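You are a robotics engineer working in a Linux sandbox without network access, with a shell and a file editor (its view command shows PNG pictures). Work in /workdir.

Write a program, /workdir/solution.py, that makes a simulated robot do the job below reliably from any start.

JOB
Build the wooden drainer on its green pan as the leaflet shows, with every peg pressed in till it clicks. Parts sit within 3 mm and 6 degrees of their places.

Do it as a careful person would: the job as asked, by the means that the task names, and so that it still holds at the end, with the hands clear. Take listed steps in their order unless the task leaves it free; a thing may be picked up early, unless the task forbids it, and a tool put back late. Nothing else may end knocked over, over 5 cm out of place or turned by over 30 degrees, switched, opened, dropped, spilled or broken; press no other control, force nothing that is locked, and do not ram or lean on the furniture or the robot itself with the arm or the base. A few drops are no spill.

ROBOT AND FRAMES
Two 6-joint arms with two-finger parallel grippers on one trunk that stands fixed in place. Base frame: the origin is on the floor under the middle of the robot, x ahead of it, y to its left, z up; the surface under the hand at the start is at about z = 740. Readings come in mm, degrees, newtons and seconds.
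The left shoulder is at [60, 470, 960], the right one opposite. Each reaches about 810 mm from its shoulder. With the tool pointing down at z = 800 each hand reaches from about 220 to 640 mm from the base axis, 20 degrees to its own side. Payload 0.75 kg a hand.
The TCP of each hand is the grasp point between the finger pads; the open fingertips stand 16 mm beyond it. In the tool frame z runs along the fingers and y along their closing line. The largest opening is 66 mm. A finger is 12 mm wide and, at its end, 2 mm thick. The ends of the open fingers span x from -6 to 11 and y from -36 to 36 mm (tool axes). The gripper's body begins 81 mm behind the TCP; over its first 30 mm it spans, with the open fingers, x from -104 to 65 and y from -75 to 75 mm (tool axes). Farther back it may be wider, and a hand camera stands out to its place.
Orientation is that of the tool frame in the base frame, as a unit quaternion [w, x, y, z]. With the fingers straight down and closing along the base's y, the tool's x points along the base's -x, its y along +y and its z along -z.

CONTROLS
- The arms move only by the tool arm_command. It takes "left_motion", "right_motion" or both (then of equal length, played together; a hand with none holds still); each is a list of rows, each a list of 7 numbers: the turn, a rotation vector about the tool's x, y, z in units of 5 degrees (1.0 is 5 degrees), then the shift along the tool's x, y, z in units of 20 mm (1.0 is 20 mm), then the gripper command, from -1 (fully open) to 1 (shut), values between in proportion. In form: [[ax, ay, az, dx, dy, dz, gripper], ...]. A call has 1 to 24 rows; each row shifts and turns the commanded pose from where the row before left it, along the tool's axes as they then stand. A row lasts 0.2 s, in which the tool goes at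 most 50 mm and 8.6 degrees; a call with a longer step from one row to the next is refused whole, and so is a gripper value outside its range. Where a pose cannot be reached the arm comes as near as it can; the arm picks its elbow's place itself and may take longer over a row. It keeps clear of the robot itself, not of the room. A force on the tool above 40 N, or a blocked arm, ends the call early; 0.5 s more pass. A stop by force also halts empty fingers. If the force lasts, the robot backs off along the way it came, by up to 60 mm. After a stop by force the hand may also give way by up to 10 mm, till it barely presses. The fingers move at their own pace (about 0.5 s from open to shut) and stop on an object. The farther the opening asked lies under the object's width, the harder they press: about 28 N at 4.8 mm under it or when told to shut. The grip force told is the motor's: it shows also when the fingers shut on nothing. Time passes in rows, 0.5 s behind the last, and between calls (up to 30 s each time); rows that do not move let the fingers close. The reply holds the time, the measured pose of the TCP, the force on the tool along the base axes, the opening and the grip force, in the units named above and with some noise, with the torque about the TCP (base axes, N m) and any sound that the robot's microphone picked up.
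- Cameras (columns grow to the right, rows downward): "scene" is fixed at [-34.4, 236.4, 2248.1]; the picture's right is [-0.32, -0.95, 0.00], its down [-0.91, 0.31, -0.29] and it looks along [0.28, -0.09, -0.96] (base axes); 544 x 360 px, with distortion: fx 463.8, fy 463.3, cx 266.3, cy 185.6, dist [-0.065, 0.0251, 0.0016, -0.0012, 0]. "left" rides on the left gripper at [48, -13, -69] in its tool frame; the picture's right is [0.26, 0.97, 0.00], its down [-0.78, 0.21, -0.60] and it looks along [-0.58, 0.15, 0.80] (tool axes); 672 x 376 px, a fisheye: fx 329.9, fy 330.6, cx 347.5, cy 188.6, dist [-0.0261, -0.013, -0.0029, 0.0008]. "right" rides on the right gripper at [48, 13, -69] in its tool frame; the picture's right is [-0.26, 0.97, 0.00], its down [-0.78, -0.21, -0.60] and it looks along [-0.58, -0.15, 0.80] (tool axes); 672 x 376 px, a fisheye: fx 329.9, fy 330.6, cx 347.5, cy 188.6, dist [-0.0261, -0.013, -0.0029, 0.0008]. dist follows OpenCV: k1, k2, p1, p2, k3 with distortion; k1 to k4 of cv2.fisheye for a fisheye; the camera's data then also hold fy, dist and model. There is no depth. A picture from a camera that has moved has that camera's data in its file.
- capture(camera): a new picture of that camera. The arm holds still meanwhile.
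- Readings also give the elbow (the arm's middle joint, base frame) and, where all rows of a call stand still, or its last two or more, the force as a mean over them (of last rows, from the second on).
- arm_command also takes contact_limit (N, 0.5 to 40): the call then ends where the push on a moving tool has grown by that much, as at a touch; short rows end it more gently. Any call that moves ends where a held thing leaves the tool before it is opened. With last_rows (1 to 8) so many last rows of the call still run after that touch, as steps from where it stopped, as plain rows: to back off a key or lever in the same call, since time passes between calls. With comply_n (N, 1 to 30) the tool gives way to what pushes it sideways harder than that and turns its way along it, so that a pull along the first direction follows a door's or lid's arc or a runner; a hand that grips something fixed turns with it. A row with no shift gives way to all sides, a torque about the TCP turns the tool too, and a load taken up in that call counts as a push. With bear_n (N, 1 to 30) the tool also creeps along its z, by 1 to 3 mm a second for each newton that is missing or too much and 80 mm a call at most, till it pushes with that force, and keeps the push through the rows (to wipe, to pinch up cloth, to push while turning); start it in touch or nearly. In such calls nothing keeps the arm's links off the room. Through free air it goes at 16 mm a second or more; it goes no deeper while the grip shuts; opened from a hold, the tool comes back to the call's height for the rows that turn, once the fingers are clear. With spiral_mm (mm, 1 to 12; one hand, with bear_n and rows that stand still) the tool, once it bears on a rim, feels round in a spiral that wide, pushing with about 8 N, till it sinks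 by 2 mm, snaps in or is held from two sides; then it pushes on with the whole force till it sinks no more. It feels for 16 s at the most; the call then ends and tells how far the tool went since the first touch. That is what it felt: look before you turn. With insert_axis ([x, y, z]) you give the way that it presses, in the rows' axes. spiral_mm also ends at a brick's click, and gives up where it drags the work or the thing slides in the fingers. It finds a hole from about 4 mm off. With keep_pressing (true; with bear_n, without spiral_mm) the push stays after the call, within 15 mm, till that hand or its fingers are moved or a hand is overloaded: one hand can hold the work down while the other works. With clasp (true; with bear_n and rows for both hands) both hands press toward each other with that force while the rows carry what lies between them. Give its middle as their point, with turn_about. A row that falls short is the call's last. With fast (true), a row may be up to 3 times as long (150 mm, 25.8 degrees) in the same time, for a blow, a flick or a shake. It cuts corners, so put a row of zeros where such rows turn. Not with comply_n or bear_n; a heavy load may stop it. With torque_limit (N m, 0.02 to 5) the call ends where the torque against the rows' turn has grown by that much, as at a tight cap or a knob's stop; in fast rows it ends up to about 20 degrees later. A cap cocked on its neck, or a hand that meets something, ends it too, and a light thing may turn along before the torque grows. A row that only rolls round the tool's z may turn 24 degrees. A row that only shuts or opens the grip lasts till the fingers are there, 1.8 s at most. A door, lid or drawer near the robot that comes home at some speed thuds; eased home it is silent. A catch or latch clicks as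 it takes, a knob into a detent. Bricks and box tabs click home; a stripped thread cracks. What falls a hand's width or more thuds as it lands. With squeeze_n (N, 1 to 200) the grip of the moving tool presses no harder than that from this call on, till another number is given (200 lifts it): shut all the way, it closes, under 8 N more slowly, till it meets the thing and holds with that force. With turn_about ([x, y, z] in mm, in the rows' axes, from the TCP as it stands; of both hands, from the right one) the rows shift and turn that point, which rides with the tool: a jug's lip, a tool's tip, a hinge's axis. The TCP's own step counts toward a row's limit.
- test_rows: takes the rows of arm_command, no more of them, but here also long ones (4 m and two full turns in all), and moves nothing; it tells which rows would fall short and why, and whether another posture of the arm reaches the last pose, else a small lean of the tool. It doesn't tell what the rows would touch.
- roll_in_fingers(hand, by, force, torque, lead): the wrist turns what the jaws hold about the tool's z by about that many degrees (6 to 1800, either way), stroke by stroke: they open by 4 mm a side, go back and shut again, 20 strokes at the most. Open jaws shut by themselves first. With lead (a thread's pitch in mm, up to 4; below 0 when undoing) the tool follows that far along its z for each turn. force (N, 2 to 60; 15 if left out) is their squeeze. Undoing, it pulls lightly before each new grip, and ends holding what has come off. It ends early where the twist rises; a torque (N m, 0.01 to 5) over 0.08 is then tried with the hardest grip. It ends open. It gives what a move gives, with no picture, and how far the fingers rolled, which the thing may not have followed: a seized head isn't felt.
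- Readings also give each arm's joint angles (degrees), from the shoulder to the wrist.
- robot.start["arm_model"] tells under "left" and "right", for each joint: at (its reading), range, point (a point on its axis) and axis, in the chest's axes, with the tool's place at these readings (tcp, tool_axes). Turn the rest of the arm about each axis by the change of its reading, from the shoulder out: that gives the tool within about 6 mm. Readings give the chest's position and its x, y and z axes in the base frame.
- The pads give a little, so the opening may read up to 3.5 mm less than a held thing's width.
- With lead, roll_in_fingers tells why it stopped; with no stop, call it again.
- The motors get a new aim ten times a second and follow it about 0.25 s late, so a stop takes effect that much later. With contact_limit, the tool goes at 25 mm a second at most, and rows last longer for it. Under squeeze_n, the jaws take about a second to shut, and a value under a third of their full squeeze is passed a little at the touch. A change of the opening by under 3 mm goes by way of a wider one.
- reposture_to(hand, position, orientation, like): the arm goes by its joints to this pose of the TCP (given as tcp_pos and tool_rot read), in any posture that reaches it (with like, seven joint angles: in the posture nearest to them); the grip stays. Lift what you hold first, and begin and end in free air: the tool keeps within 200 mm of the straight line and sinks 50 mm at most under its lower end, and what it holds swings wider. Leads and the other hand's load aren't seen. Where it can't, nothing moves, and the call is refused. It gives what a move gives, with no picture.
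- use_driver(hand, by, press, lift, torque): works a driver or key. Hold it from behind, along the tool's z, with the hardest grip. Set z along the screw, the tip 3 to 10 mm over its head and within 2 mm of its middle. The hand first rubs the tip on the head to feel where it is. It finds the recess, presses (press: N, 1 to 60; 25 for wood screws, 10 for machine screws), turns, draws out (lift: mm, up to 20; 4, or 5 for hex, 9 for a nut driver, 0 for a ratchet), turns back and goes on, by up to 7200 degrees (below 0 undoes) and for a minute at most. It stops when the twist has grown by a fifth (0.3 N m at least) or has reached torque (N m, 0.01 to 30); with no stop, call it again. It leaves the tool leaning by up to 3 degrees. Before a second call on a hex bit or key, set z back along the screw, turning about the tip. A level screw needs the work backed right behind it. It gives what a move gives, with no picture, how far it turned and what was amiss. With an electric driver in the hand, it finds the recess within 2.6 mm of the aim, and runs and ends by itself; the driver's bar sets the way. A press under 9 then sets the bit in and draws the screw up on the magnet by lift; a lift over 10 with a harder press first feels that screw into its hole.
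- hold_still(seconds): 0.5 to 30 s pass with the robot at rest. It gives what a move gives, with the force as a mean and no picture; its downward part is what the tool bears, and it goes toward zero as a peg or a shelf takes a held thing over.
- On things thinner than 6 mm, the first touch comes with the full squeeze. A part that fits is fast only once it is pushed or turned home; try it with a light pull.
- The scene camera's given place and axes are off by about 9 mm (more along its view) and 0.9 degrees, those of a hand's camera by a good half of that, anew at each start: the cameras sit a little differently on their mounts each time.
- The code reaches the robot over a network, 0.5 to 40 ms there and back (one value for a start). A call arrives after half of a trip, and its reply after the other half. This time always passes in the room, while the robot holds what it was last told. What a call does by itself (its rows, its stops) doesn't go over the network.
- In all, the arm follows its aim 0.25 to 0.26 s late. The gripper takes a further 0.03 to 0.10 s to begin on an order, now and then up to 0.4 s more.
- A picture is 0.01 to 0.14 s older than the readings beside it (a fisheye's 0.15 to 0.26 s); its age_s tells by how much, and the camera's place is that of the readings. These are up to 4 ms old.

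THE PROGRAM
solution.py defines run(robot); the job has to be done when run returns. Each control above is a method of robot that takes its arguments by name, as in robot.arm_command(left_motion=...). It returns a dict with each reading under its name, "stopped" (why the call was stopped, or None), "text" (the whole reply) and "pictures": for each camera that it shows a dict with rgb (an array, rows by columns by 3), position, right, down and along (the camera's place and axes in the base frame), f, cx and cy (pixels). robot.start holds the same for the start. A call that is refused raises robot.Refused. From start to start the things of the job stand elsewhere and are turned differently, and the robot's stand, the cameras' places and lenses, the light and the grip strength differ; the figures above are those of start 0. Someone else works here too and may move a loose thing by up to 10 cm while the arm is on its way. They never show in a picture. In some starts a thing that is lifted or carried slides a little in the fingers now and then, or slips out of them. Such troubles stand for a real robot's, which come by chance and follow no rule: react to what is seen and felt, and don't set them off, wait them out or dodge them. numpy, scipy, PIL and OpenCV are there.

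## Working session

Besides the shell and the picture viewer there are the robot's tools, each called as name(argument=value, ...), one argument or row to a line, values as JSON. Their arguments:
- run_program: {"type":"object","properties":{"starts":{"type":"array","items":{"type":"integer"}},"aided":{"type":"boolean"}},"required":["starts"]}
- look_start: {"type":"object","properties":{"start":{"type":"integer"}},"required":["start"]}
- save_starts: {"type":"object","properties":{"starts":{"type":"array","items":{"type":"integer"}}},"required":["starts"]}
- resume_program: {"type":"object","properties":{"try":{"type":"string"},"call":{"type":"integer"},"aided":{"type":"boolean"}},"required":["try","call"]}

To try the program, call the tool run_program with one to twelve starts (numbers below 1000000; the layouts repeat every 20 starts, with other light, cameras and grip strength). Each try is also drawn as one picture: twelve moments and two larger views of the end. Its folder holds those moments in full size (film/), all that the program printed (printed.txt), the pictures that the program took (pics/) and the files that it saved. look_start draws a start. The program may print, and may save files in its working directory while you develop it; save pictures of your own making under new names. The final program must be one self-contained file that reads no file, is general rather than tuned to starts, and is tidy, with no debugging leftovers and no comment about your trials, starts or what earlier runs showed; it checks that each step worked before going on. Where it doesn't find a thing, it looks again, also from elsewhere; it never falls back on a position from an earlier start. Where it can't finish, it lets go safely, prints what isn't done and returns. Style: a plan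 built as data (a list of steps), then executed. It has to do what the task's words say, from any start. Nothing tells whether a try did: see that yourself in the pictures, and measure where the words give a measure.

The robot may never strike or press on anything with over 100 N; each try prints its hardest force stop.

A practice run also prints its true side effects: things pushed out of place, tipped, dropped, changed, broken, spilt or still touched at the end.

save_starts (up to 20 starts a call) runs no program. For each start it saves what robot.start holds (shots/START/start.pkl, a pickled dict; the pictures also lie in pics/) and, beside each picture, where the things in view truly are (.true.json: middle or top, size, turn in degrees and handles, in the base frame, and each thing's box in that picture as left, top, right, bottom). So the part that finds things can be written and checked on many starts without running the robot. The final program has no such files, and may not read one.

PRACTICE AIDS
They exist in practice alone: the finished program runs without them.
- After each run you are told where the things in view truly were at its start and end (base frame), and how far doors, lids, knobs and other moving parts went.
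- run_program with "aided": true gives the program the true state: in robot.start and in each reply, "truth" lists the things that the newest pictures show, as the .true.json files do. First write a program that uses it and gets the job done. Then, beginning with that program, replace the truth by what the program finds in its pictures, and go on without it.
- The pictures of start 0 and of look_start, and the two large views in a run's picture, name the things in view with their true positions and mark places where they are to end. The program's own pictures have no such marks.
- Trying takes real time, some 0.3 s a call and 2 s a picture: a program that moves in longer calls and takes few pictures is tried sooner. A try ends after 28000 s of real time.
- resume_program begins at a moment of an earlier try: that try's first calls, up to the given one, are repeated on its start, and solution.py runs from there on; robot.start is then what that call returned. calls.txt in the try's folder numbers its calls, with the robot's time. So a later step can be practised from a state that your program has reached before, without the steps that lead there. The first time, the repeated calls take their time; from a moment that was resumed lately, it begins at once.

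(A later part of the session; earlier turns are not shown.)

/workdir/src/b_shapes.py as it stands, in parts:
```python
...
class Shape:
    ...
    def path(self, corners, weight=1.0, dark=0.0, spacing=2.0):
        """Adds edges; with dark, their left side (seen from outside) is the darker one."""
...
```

```bash
cd /workdir && ls runs/037_start127/pics | grep scene.png | head -8; cat dev/lib.py; cat dev/state.py; cat src/f_fit.py
```

```text
000_scene.png
004_scene.png
016_scene.png
049_scene.png
056_scene.png
1110_scene.png
1247_scene.png
1356_scene.png
import sys,pickle,json,time,glob,os; sys.path.insert(0,'/workdir/dev')
for _f in sorted(glob.glob('/workdir/src/*.py')): exec(compile(open(_f).read(),_f,'exec'))
from sheet import sheet
np.set_printoptions(suppress=True,precision=2,linewidth=200)
exec(open('/workdir/dev/drawing.py').read())
def unpack(r):
    r=dict(r);r['pictures']={k:dict(p,rgb=cv2.imdecode(p['rgb'],1)) for k,p in r['pictures'].items()};return r
class Obj: pass
def survey(s):
    L=pickle.load(open(f'/workdir/data/survey{s}.pkl','rb'));r=Obj();r.start=unpack(L[0][1]);return r,L[1:18]
def truths(s):
    seen={}
    for c in ['scene','left','right']:
        for t in json.load(open(f'/workdir/shots/{s%20}/pics/000_{c}.true.json'))['things']: seen[(t['name'],tuple(t['centre']))]=t
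    return list(seen.values())
KEY={'pan':'pan','bearer':'bearer','plate rail':'plate rail','glass rail':'glass rail','pot':'cutlery','divider':'divider'}
def true_of(s,name):
    T=truths(s)
    if name=='peg stand':
        c=[t for t in T if 'divider' in t['name']][0]['centre'];return [(np.array([c[0]-157,c[1]-62,748]),0,0)]
    return [(np.array(t['centre']),t['yaw']+90*(name in('bearer','pot')),t['tilt']) for t in T if KEY[name] in t['name']]
def survey_view(s,want):
    r,L=survey(s);S=Scene(r);k=-1
    for e in L:
        if e[0]=='move': getattr(S,e[1]).read(e[5]);continue
        k+=1;v=S.view_of(getattr(S,e[1],None),unpack(e[2])['pictures'][e[1]])
        if k==want: return S,v
def rundir(r): return sorted(glob.glob(f'/workdir/runs/{r}*'),key=len)[0]
def shots_of(r): return sorted(int(os.path.basename(f)[:-4]) for f in glob.glob(rundir(r)+'/ov/*.pkl'))
def shot(r,n,after=False):
    """scene and view at capture n (or the last one before it); after: belief as the program left it"""
    d=rundir(r);K=shots_of(r);n=max(k for k in K if k<=n)
    P=sorted([f for f in glob.glob(d+'/pics/*.png')],key=lambda f:int(os.path.basename(f).split('_')[0]))[-len(K):]
    rec=pickle.load(open(f'{d}/ov/{n}.pkl','rb'));st,side,data=rec[:3];data['rgb']=cv2.imread(P[K.index(n)])[:,:,::-1].copy()
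    ro=Obj();ro.start=pickle.load(open('/workdir/shots/0/start.pkl','rb'));S=Scene(ro);load_state(S,rec[3] if after and len(rec)>3 else st)
    for a in S.arms: a.calibrations=9
    v=S.view_of(getattr(S,side) if side else None,data);v.n=n;return S,v
exec(open('/workdir/dev/state.py').read())
def seats_of(S):
    seats=leaflet_seats(S.pan);used=[]
    for s in seats:
        if not all(s.supports): continue
        t=min([t for t in S.things if t.shape is s.shape],key=lambda t:norm((t.world()-s.pose())[:3,3]))
        if norm((t.world()-s.pose())[:3,3])<15: s.thing=t
    return {s.name.replace(' of the','').replace(' rail',''):s for s in seats}
def wrap(a,p=360.): return (a+p/2)%p-p/2
def dump_state(S):
    F=S.belief.frames
    def enc(o): return {k:(('F',F.index(v)) if isinstance(v,Frame) else ('G',*v) if isinstance(v,Grasp) else v) for k,v in vars(o).items() if k not in('belief','robot','shape','lag','heard','sight','readings','body','haunts')}
    return dict(cov=S.belief.cov[np.triu_indices(len(S.belief.cov))],frames=[dict(enc(f),**({'name':f.name} if isinstance(f,Thing) else {})) for f in F],arms=[dict(enc(a),width=a.width) for a in S.arms],lags=[enc(a.lag) for a in S.arms])
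def load_state(S,d):
    F=S.belief.frames;c=d['cov']
    if c.ndim==1: c=np.zeros_like(S.belief.cov);c[np.triu_indices(len(c))]=d['cov'];c=c+np.triu(c,1).T
    S.belief.cov=c.copy()
    for o,e in zip(F+S.arms+[a.lag for a in S.arms],d['frames']+d['arms']+d['lags']):
        for k,v in e.items():
            if k=='width': o.body.readings[o.side+'_gripper_width']=v
            elif k=='name': o.shape={x.name:x for x in (PLATE_RAIL,GLASS_RAIL,ANY_RAIL)}.get(v,o.shape)
            else: setattr(o,k,F[v[1]] if type(v) is tuple and v[:1]==('F',) else Grasp(*v[1:]) if type(v) is tuple and v[:1]==('G',) else v)
# ---------------------------------------------------------------- matching shapes with a picture

Fit = namedtuple("Fit", "placed info pull floor score seen share")


class Matcher:
    """Fits a rigid group of bodies to a view.

    Bodies are (shape, pose in the group's frame), blockers (shape, pose in the camera's
    frame), and "placed" is always the group's pose in the camera's frame.
    """

    def __init__(self, view, bodies, blockers=()):
        self.view, self.bodies, self.blockers = view, bodies, list(blockers)

    def samples(self, placed):
        """The edge samples that no body hides, and the weight that they have without the blockers."""
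        rows = []
        for shape, local in self.bodies:
            edges = shape.edges(inverse(placed @ local)[:3, 3])
            rows.append(np.c_[apply(local, edges[:, :3]), edges[:, 3:6] @ local[:3, :3].T, edges[:, 6:]])
        rows = self.unhidden(np.vstack(rows), placed, [(shape, placed @ local) for shape, local in self.bodies])
        ahead = unit(apply(placed, rows[:, :3]))[:, 2] > 0.4
        return self.unhidden(rows[ahead], placed, self.blockers), rows[:, 6].sum()

    @staticmethod
    def unhidden(rows, placed, blockers):
        for shape, where in blockers:
            back = inverse(where)
            rows = rows[~shape.hides(back[:3, 3], apply(back @ placed, rows[:, :3]))]
        return rows

    def linearise(self, placed, rows):
        """Pixels, edge normals, the pixels' slopes over a step of the group, and weights."""
        points = apply(placed, rows[:, :3])
        uv = self.view.project(points)
        by_shift = np.stack([self.view.project(points + 0.01 * axis) - uv for axis in placed[:3, :3].T], -1) / 0.01
        tangents = np.einsum("nij,nj->ni", by_shift, rows[:, 3:6])
        slopes = np.concatenate([-by_shift @ skew(rows[:, :3]) * RAD, by_shift], -1)
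        return uv, unit(tangents[:, ::-1] * (1, -1)), slopes, rows[:, 6] * np.minimum(norm(tangents) / 4, 1)

    def fit(self, placed, cov):
        """The best fit within the covariance, or None where too little can be seen."""
        rows = self.samples(placed)[0]
        uv, normals, slopes, weights = self.linearise(placed, rows)
        shown = self.view.shows(uv)
        if weights[shown].sum() < 6:
            return None
        vague = np.sqrt(np.einsum("nij,jk,nik->n", slopes[shown], cov, slopes[shown]).mean())
        starts = [np.zeros(6)]
        if vague > 2.5:
            near = weights * (abs(uv - (self.view.width / 2, self.view.height / 2))
                              < np.array([self.view.width, self.view.height]) / 2 + vague).all(1)
            starts = starts * int(vague < 8) + self.search(uv, normals, slopes, near, cov, vague)
        results = [self.refine(placed, cov, start) for start in starts]
        return max(results, key=lambda result: result[0])[1]

    def search(self, uv, normals, slopes, weights, cov, vague):
        """A few unlike steps that lay the edges on edges of the picture."""
        random = np.random.default_rng(0)
        bins = direction_bins(normals)
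        odds = weights / np.sqrt(np.bincount(bins, weights, BINS) + 0.03 * weights.sum())[bins]
        chosen = np.searchsorted(np.cumsum(odds), (np.arange(200) + 0.5) / 200 * odds.sum())
        root = np.linalg.cholesky(cov)
        moves = (slopes[chosen] @ root).reshape(-1, 6).T
        tries = random.normal(size=(int(np.clip(20 * vague ** 2, 600, 5000)), 6)) * 1.2
        for reach in [r for r in (8, 4) if r < vague] + [2, 2]:
            spots = uv[chosen] + (tries @ moves).reshape(len(tries), -1, 2)
            scores = self.view.edge_map(reach)[(bins[chosen],) + self.view.pixels(spots)].mean(1)
            best = tries[np.argsort(0.002 * norm(tries) ** 2 - scores)[:30]]
            scatter = np.linalg.cholesky(np.linalg.inv(moves @ moves.T / 200 / (0.4 * reach) ** 2 + 4 * np.eye(6)))
            tries = np.vstack([best, np.repeat(best, 30, 0) + random.normal(size=(900, 6)) @ scatter.T])
        kept = []
        for one in best:
            if all(abs((one - other) @ moves).max() > 5 for other in kept):
                kept.append(one)
        return [root @ one for one in kept[:2]]

    def refine(self, expected, cov, step):
        prior = np.linalg.inv(cov)
        for reach, blur, afresh in ((6, 2.5, True), (4, 1.3, False), (2, 0.8, True)):
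            placed = expected @ stepped(step)
            if afresh:
                rows, whole = self.samples(placed)
                rows = rows[self.view.shows(self.view.project(apply(placed, rows[:, :3])))]
                if len(rows) < 6:
                    return -np.inf, None
            uv, normals, slopes, weights = self.linearise(placed, rows)
            slopes = np.einsum("ni,nij->nj", normals, slopes)
            offsets, clear = self.view.edges_near(uv, normals, rows[:, 7], reach)
            change = np.zeros(6)
            for _ in range(6):
                miss, trust = match(offsets - (slopes @ change)[:, None], clear, blur)
                weighted = slopes.T * (trust * weights / (2 * blur) ** 2)
                info = weighted @ slopes
                pull = weighted @ miss + info @ (step + change)
                change = np.linalg.solve(info + prior, pull) - step
            step = step_of(stepped(step) @ stepped(change))
        placed, readable = expected @ stepped(step), np.where(self.view.glare[self.view.pixels(uv)], 0.3 + 0.7 * trust, 1)
        fit = Fit(placed, info, pull - info @ np.linalg.solve(info + prior, pull),
                  self.floor(placed, rows, uv, normals, trust * weights + 1e-9),
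                  self.score(rows, weights * readable, trust), weights.sum(), rows[:, 6] @ np.sqrt(readable) / whole)
        return fit.score * min(1, fit.seen / 20) - 0.003 * step @ prior @ step, fit

    @staticmethod
    def score(rows, weights, trust):
        """The share of edges borne out, with extra weight on those across the weakest axis."""
        across = weights[:, None] * (1 - unit(rows[:, 3:6]) ** 2)
        overall = trust @ weights / weights.sum()
        return np.sqrt(overall * ((trust @ across + 2 * overall) / (across.sum(0) + 2)).min())

    def tint_match(self, placed):
        """From 0.6 to 1, how well the colour of the first body suits it."""
        shape, local = self.bodies[0]
        uv = self.view.project(apply(placed @ local, shape.core()))
        uv = uv[self.view.shows(uv)]
        if shape.tint is None or not len(uv):
            return 1.0
        tint = np.median(np.log(self.view.colours(uv[None])[0].clip(0) + 3) @ [[1, 1], [0, -2], [-1, 1]], 0)
        return max(0.6, 1 - abs(tint - np.clip(tint, *shape.tint)) @ (1, 2))

    def floor(self, placed, rows, uv, normals, weights):
        """The error of a fit that more samples would not lessen."""
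        middle = np.average(rows[:, :3], 0, weights)
        ray = middle - inverse(placed)[:3, 3]
        extent = np.sqrt(np.average((normals * (uv - np.average(uv, 0, weights))).sum(1) ** 2, 0, weights))
        cov = np.diag(np.repeat([0.1 + 6 / (extent + 5), 0.1 + norm(ray) / 1500], 3) ** 2)
        edge_error = 1.2 if self.bodies[0][0].round else 0.25
        cov[3:, 3:] += np.outer(ray, ray) * (0.002 + edge_error / (extent + 1)) ** 2
        return adjoint(at(*middle)) @ cov @ adjoint(at(*middle)).T


def template(bodies, rest, count=80):
    """Points and headings of the top edges of a resting group, with the rarer headings favoured."""
    rows = []
    for shape, local in bodies:
        where = rest @ local
        edges = shape.edges(apply(inverse(where), where[:3, 3] + 1e4 * EZ))
        points, tangents = apply(where, edges[:, :3]), unit(edges[:, 3:6] @ where[:3, :3].T)
        top = points[:, 2].max(initial=0)
        keep = (points[:, 2] > top - 4) & (abs(tangents[:, 2]) < 0.5)
        rows.append(np.c_[points[:, :2], np.full(len(points), round(top)), heading(tangents), edges[:, 6]][keep])
    rows = np.vstack(rows)
    sector = np.round(rows[:, 3] / 90).astype(int) % 2
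    odds = np.cumsum(rows[:, 4] / np.sqrt(np.bincount(sector, rows[:, 4])[sector]))
    rows = rows[np.searchsorted(odds, (np.arange(count) + 0.5) / count * odds[-1])]
    return rows[:, :3], rows[:, 3]


def proposals(view, bodies, rest, yaws, low, high, count=40):
    """Poses, between the corners low and high, at which the top edges of the resting group show best."""
    cell, headings = 3.0, 12
    camera, edge_map = view.eye.world(), view.edge_map(3 if view.fisheye else 1)
    points, directions = template(bodies, rest)
    rim = int(norm(points[:, :2]).max() / cell) + 2
    nx, ny = ((np.asarray(high) - low) / cell).astype(int) + 1
    x, y = np.meshgrid(low[0] + cell * np.arange(-rim, nx + rim), low[1] + cell * np.arange(-rim, ny + rim), indexing="ij")
    layers = {}
    for z in set(points[:, 2]):
        ground = apply(inverse(camera), np.stack([x, y, np.full_like(x, z)], -1))
        uv = view.project(ground)
        by_x, by_y = ((view.project(ground + camera[axis, :3]) - uv).astype(np.float32) for axis in (0, 1))
        pixels = view.pixels(uv)
        for k, a in enumerate(np.arange(headings) * np.pi / headings):
            across = (direction_bins(by_x * float(np.cos(a)) + by_y * float(np.sin(a))) + BINS // 2) % BINS
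            layers[z, k] = edge_map[(across,) + pixels]
    scores = np.zeros((len(yaws), nx, ny), np.float32)
    for total, yaw in zip(scores, yaws):
        cells = np.round(points @ rz(yaw)[:2].T / cell).astype(int) + rim
        for (i, j), z, k in zip(cells, points[:, 2], np.round((directions + yaw) * headings / 180) % headings):
            total += layers[z, k][i:i + nx, j:j + ny]
    best, found = scores.max(0), []
    for _ in range(count):
        i, j = np.unravel_index(best.argmax(), best.shape)
        found.append(pose(rz(yaws[scores[:, i, j].argmax()]), (low[0] + cell * i, low[1] + cell * j, 0)) @ rest)
        best[max(i - 5, 0):i + 6, max(j - 5, 0):j + 6] = -np.inf
    return found
```

```bash
cd /workdir && export OMP_NUM_THREADS=1 OPENBLAS_NUM_THREADS=1 && ls runs/037_start127/pics | grep png | awk -F_ '$1>1088 && $1<1122' | tr '\n' ' '; cat runs/037_start127/pics/1110_scene.json; cat dev/sheet.py; python - <<'E'
import sys,glob,os,cv2
sys.path.insert(0,'/workdir/dev')
import numpy as np
P=sorted([f for f in glob.glob('/workdir/runs/037_start127/pics/*.png') if 1096<int(os.path.basename(f).split('_')[0])<1120])
ims=[]
for f in P[:16]:
    im=cv2.resize(cv2.imread(f),(448,250));cv2.putText(im,os.path.basename(f),(5,15),0,.5,(0,255,255));ims.append(im)
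while len(ims)%4: ims.append(ims[0]*0)
cv2.imwrite('/workdir/view/a.png',np.vstack([np.hstack(ims[i:i+4]) for i in range(0,len(ims),4)]))
E
```

```text
1089_left.png 1091_left.png 1094_left.png 1098_left.png 1100_left.png 1104_left.png 1106_left.png 1108_left.png 1110_scene.png 1112_right.png 1114_right.png 1117_left.png 1119_left.png {"position": [-37.8, 508.9, 2089.4], "right": [-0.7431, -0.6692, 0.0], "down": [-0.5904, 0.6557, -0.4707], "along": [0.315, -0.3498, -0.8823], "f": 463.8, "cx": 266.3, "cy": 185.6, "fy": 463.3, "dist": [-0.065, 0.0251, 0.0016, -0.0012, 0], "model": "radial", "age_s": 0.086}import cv2,numpy as np
def sheet(ims,path,cols=2,scale=1,labels=None):
    ims=[cv2.resize(np.ascontiguousarray(i),None,fx=scale,fy=scale,interpolation=cv2.INTER_CUBIC if scale>1 else cv2.INTER_AREA) for i in ims]
    h=max(i.shape[0] for i in ims);w=max(i.shape[1] for i in ims)
    W=np.zeros((h*((len(ims)+cols-1)//cols),w*cols,3),np.uint8)
    for k,i in enumerate(ims):
        if i.ndim==2: i=np.dstack([i]*3)
        i=i.copy()
        if labels: cv2.putText(i,str(labels[k]),(4,14),0,0.45,(255,255,0),1,cv2.LINE_AA)
        W[k//cols*h:k//cols*h+i.shape[0],k%cols*w:k%cols*w+i.shape[1]]=i
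    cv2.imwrite(path,W[:,:,::-1])
```

View /workdir/view/a.png

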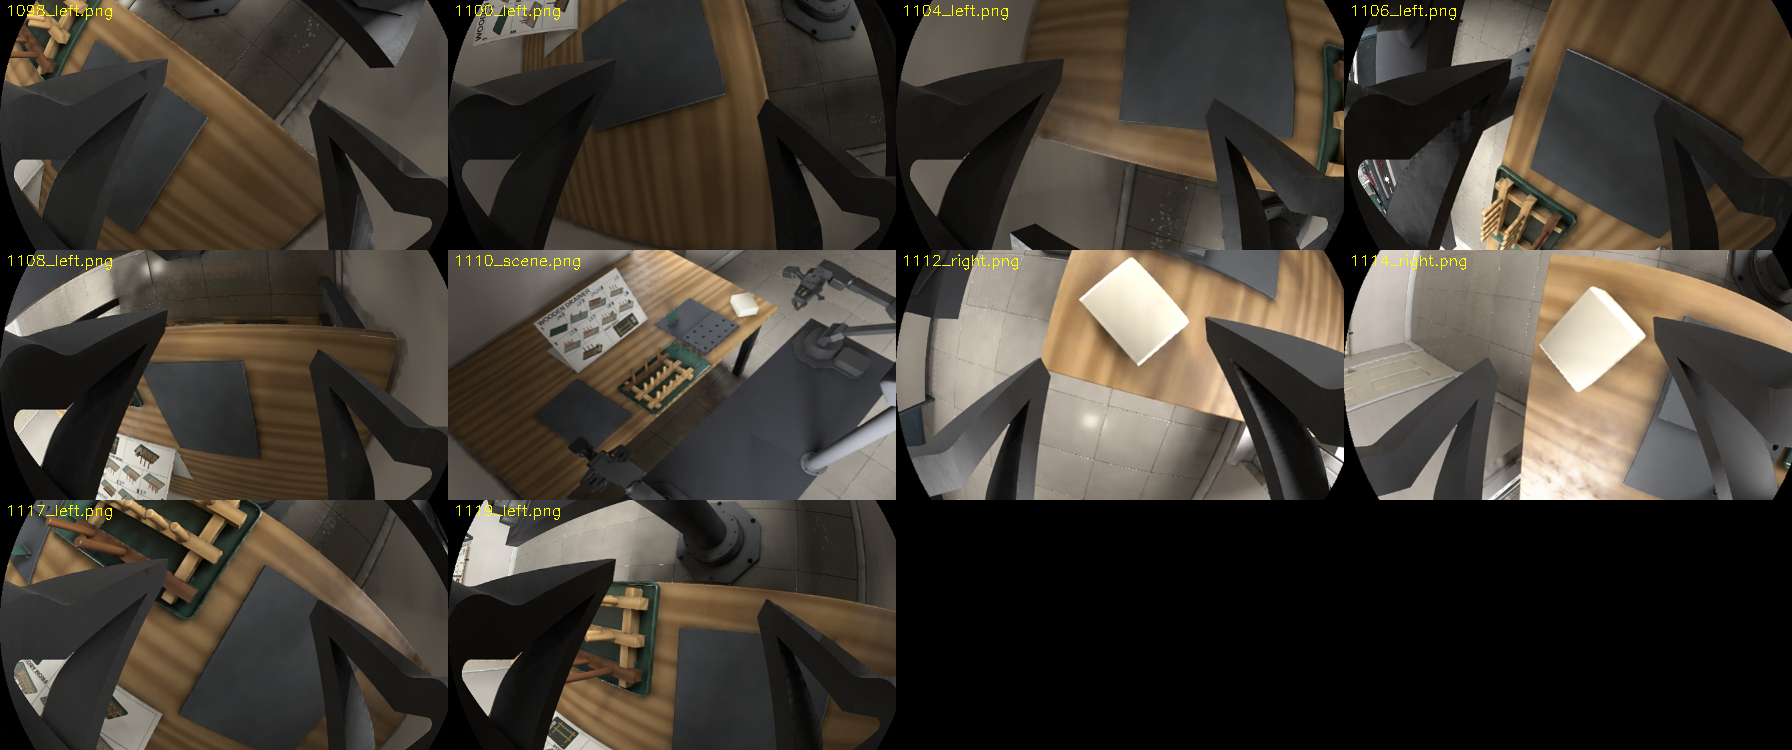

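```bash
cd /workdir && for s in 127 132 133; do ls runs/037_start$s/pics | grep scene.png | sort -n | head -9 | tr '\n' ' '; echo; done; cat > dev/pics.py <<'E'
import sys,glob,os,cv2
import numpy as np
r,a,b=sys.argv[1],int(sys.argv[2]),int(sys.argv[3]);step=int(sys.argv[4]) if len(sys.argv)>4 else 1
n=lambda f:int(os.path.basename(f).split('_')[0])
P=sorted([f for f in glob.glob(f'/workdir/runs/{r}/pics/*.png') if a<=n(f)<=b],key=n)[::step]
ims=[]
for f in P[:25]:
    im=cv2.resize(cv2.imread(f),(336,188),interpolation=cv2.INTER_AREA);cv2.putText(im,os.path.basename(f),(5,15),0,.5,(0,255,255));ims.append(im)
while len(ims)%5: ims.append(ims[0]*0)
cv2.imwrite('/workdir/view/a.png',np.vstack([np.hstack(ims[i:i+5]) for i in range(0,len(ims),5)]))
E
python dev/pics.py 037_start127 970 1005
```

```text
000_scene.png 004_scene.png 016_scene.png 049_scene.png 056_scene.png 973_scene.png 1110_scene.png 1247_scene.png 1356_scene.png 
000_scene.png 004_scene.png 016_scene.png 050_scene.png 057_scene.png 927_scene.png 
000_scene.png 004_scene.png 016_scene.png 045_scene.png 053_scene.png 
```

View /workdir/view/a.png

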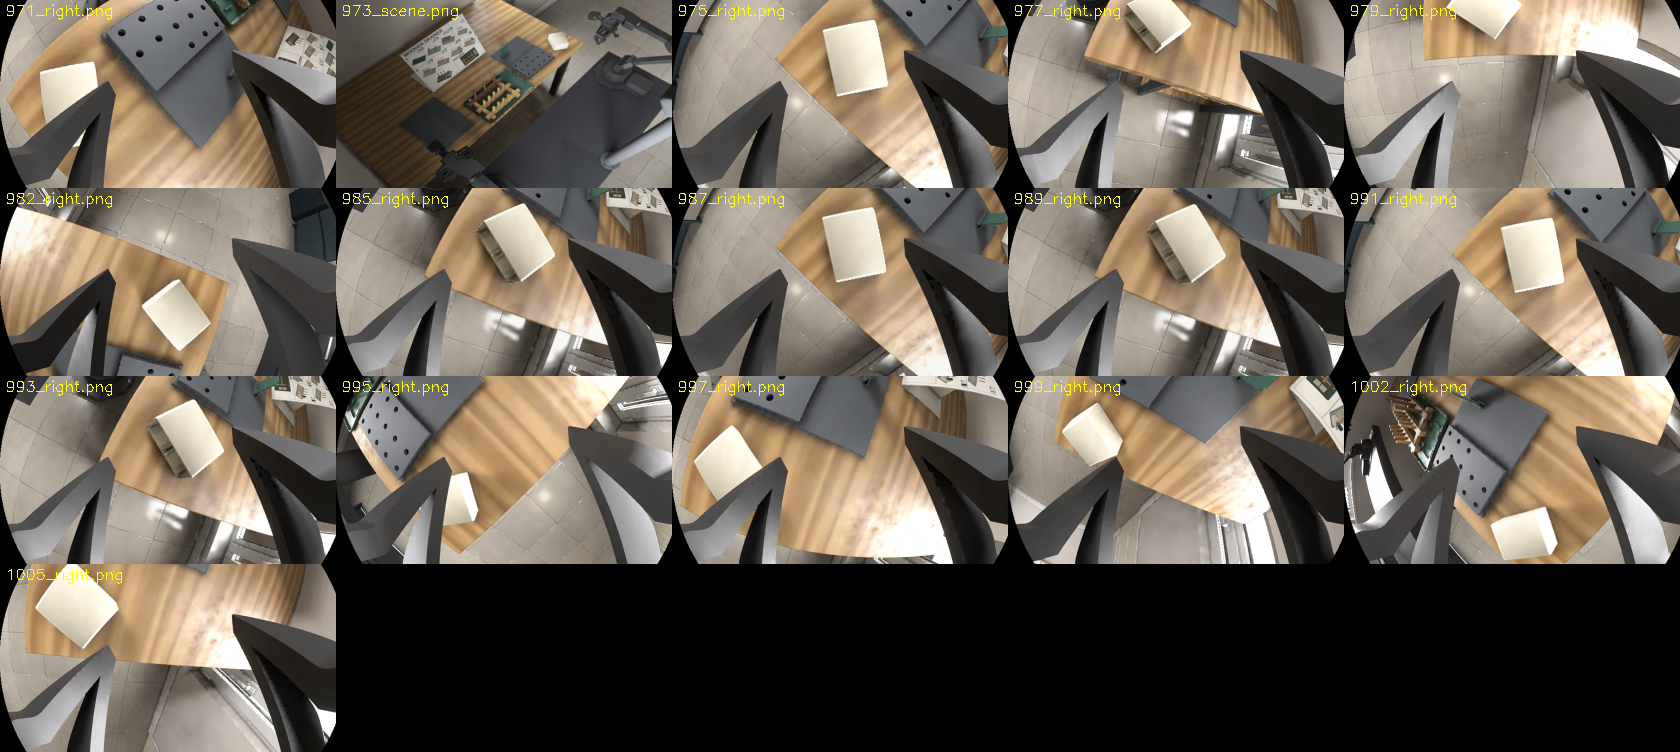

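```bash
cd /workdir && python dev/pics.py 037_start127 950 970 && cp view/a.png view/b.png; python dev/pics.py 037_start132 905 935; python - <<'E'
import cv2,numpy as np
cv2.imwrite('/workdir/view/a.png',np.vstack([cv2.imread('/workdir/view/b.png'),cv2.imread('/workdir/view/a.png')]))
E
sed -n 895,925p runs/037_start127/calls.txt | tr '\n' ';'; cat src/e_arm.py | sed -n 60,205p
```

```text
895 1204.0 s arm_command;896 1205.3 s arm_command;897 1207.3 s arm_command;898 1208.4 s arm_command;899 1214.3 s arm_command;900 1215.1 s arm_command;901 1219.9 s arm_command;902 1219.9 s capture;903 1221.9 s arm_command;904 1221.9 s capture;905 1223.7 s arm_command;906 1223.7 s capture;907 1225.0 s arm_command;908 1227.1 s arm_command;909 1227.1 s capture;910 1229.9 s arm_command;911 1231.0 s arm_command;912 1232.4 s arm_command;913 1234.8 s arm_command;914 1234.8 s capture;915 1238.4 s arm_command;916 1238.4 s capture;917 1242.7 s arm_command;918 1242.7 s capture;919 1247.4 s arm_command;920 1247.4 s capture;921 1251.3 s arm_command;922 1251.4 s capture;923 1254.3 s arm_command;924 1254.3 s capture;925 1259.9 s arm_command;

class Arm:
    """One arm: turns joint paths into rows and leads each joint by what its friction holds back."""

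    def __init__(self, body, belief, side):
        self.body, self.side = body, side
        self.base = Frame(belief, None, pose(position=SHOULDERS[side]), (0.5, 0.5, 0.5, 8, 8, 8))
        self.links = Linkage(belief, self.base, (0.8, 0.8, 1.0, 2.5, 3.0, 3.0))
        self.tool = Frame(belief, self.links, pose(), PLAY)
        self.read(body.readings)
        self.commanded, self.aim, self.force = chain(self.joints)[-1], self.joints, NO_FORCE
        self.mount = inverse(shifted(self.commanded, SHOULDERS[side])) @ camera_pose(body.robot.start["pictures"][side])
        self.eye = Frame(belief, self.tool, self.mount, (0.4, 0.4, 0.4, 4, 4, 8))
        self.lag = Lag(self.commanded)
        self.opening, self.load, self.grasp, self.gripped = OPEN, None, None, 0.0
        self.sight, self.calibrations = None, 0

    @property
    def joints(self):
        return self.links.joints

    @property
    def width(self):
        return self.body.readings[self.side + "_gripper_width"]

    def slipped(self):
        return self.load is not None and self.width < min(0.6 * self.gripped, self.gripped - 0.8)

    def check_load(self):
        if self.slipped():
            raise Trouble(f"the {self.load.name} has slipped out of the {self.side} hand")

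    def read(self, reply):
        w, x, y, z = reply[self.side + "_tool_rot"]
        self.read_pose(pose(Rotation.from_quat([x, y, z, w]).as_matrix(), reply[self.side + "_tcp_pos"]))

    def read_pose(self, tool):
        joints = joints_for(shifted(tool, -np.array(SHOULDERS[self.side])))
        keep = np.exp(-0.02 - norm(joints - self.joints) / 30)
        self.links.joints = joints
        self.links.correct(0.0)
        self.links.doubt(np.full(6, 0.03 * np.sqrt(1 - keep)))
        self.tool.local = stepped(keep * step_of(self.tool.local))
        self.tool.doubt(PLAY * np.sqrt(1 - keep ** 2), keep)

    def solve(self, tool):
        """The joint readings at which the tool truly has this pose."""
        return joints_for(inverse(self.base.local) @ tool @ inverse(self.tool.local)) - self.links.offsets

    def frames(self, joints):
        upper, fore, wrist, tool = (self.base.local @ link for link in chain(joints + self.links.offsets))
        return upper, fore, wrist, tool @ self.tool.local

    def line_to(self, target):
        start = self.tool.world()
        step = step_of(inverse(start) @ target)
        return self.solve(start @ stepped(np.linspace(0, 1, 2 + int(norm(step) / 8))[:, None] * step))

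    def follow(self, path, pace=1.0, force=None):
        """Runs along a joint path. With a force (N, base axes) the tool is in touch and ends pushing so.

        Without one, a stop is a trouble, and the arm first goes a little way back.
        """
        free = force is None
        if free and joint_room(path[-1]) < min(-6, joint_room(self.joints) - 1):
            raise Trouble(f"the {self.side} arm does not reach that far")
        rows, expected, sense, run = [], self.joints, np.zeros(6), np.zeros(6)
        waypoints = paced(path, pace)
        forces = np.linspace(*((NO_FORCE, NO_FORCE) if free else (self.force, force)), len(waypoints) + 1)[1:]
        for joints, self.force in zip(waypoints, forces):
            change = np.where(abs(joints - expected) > 0.03, joints - expected, 0.0)
            run = np.where(change * sense < 0, 0, run) + abs(change)
            sense = np.where(change, np.sign(change), sense)
            expected = expected + change
            self.aim = np.where(sense, expected + self.lag.lead(expected, sense), self.aim)
            rows += self.rows_to(self.aim + self.sag(joints))
        stop = self.send(rows + self.rows_to(self.aim + self.sag(path[-1])))
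        if stop and free:
            reached = norm(path - self.joints).argmin()
            self.follow(np.vstack([self.joints, path[reached::-1][:5]]), 0.3, NO_FORCE)
            raise Trouble(f"the {self.side} arm was {stop}")
        if free:
            self.commanded = self.lag.learn(self.joints, self.aim, sense, run) @ self.commanded
            self.aim = joints_for(self.commanded)

    def shift(self, offset, pace=0.3):
        self.follow(self.line_to(shifted(self.tool.world(), offset)), pace)

    def sag(self, joints):
        """How far the joints give way under the force with which the tool is to push."""
        torques = (self.force @ chain(joints)[-1][:3, :3]) @ joint_slopes(joints)[3:] / RAD
        return np.degrees(torques / STIFFNESS)

    def rest(self, opening=None):
        """Stops pushing on anything, and then sets the fingers."""
        self.aim, self.force = self.joints + self.lag.lead(self.joints, 0), NO_FORCE
        rows = self.rows_to(self.aim) + self.rows_to(self.aim)
        if opening is not None:
            self.opening = opening
            rows += self.rows_to(self.aim)
        self.send(rows)

    def grip(self, opening):
        self.opening = opening
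        self.send(self.rows_to(self.aim) + self.rows_to(self.aim))

    def rows_to(self, joints):
        step = step_of(inverse(self.commanded) @ chain(joints)[-1])
        count = 1 + int(max(norm(step[:3]) / 8.4, norm(step[3:]) / 49))
        poses = self.commanded @ stepped(np.linspace(0, 1, count + 1)[:, None] * step)
        self.commanded = poses[-1]
        rows = step_of(inverse(poses[:-1]) @ poses[1:]) / (5, 5, 5, 20, 20, 20)
        return [row + [1 - 2 * self.opening / OPEN] for row in rows.round(7).tolist()]

    def send(self, rows):
        """Plays the rows; gives the reason if they ended early."""
        stop = None
        while rows and not stop:
            reply, rows = self.body.call("arm_command", **{self.side + "_motion": rows[:24]}), rows[24:]
            self.read(reply)
            stop = reply["stopped"] or ("out of reach" if "out of reach" in reply["text"] else None)
        if stop:
            self.commanded, self.aim, self.force = chain(self.joints)[-1], self.joints, NO_FORCE
            self.lag.lose_command(self.commanded, (0.5, 0.5, 0.5, 4, 4, 4))
        self.check_load()
        return stop


def paced(path, pace):
    """Waypoints along a joint path, one for each row; slower at its ends and where the arm is stretched."""
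    path = np.asarray(path)
    tools = chain(path)[-1]
    steps = step_of(inverse(tools[:-1]) @ tools[1:])
    effort = np.max([norm(steps[:, :3]) / 7, norm(steps[:, 3:]) / 40, abs(np.diff(path, axis=0)).max(1) / 10], 0)
    slowness = np.maximum(1 / pace, np.interp(path[1:, 2], (35, 60), (3.5, 1)))
    along = np.r_[0, np.cumsum(effort * slowness + 1e-9)]
    count = int(along[-1] + min(4, 2 * np.sqrt(along[-1]))) + 1
    speed = np.minimum(np.minimum(np.arange(count), np.arange(count)[::-1]) + 1, 4)
    marks = np.cumsum(speed) / speed.sum() * along[-1]
    return np.array([np.interp(marks, along, column) for column in path.T]).T


def joint_line(*corners):
    legs = [np.linspace(a, b, 2 + int((abs(b - a) / (1.5, 1.5, 2, 4, 4, 6)).max())) for a, b in zip(corners, corners[1:])]
    return np.vstack(legs)
```

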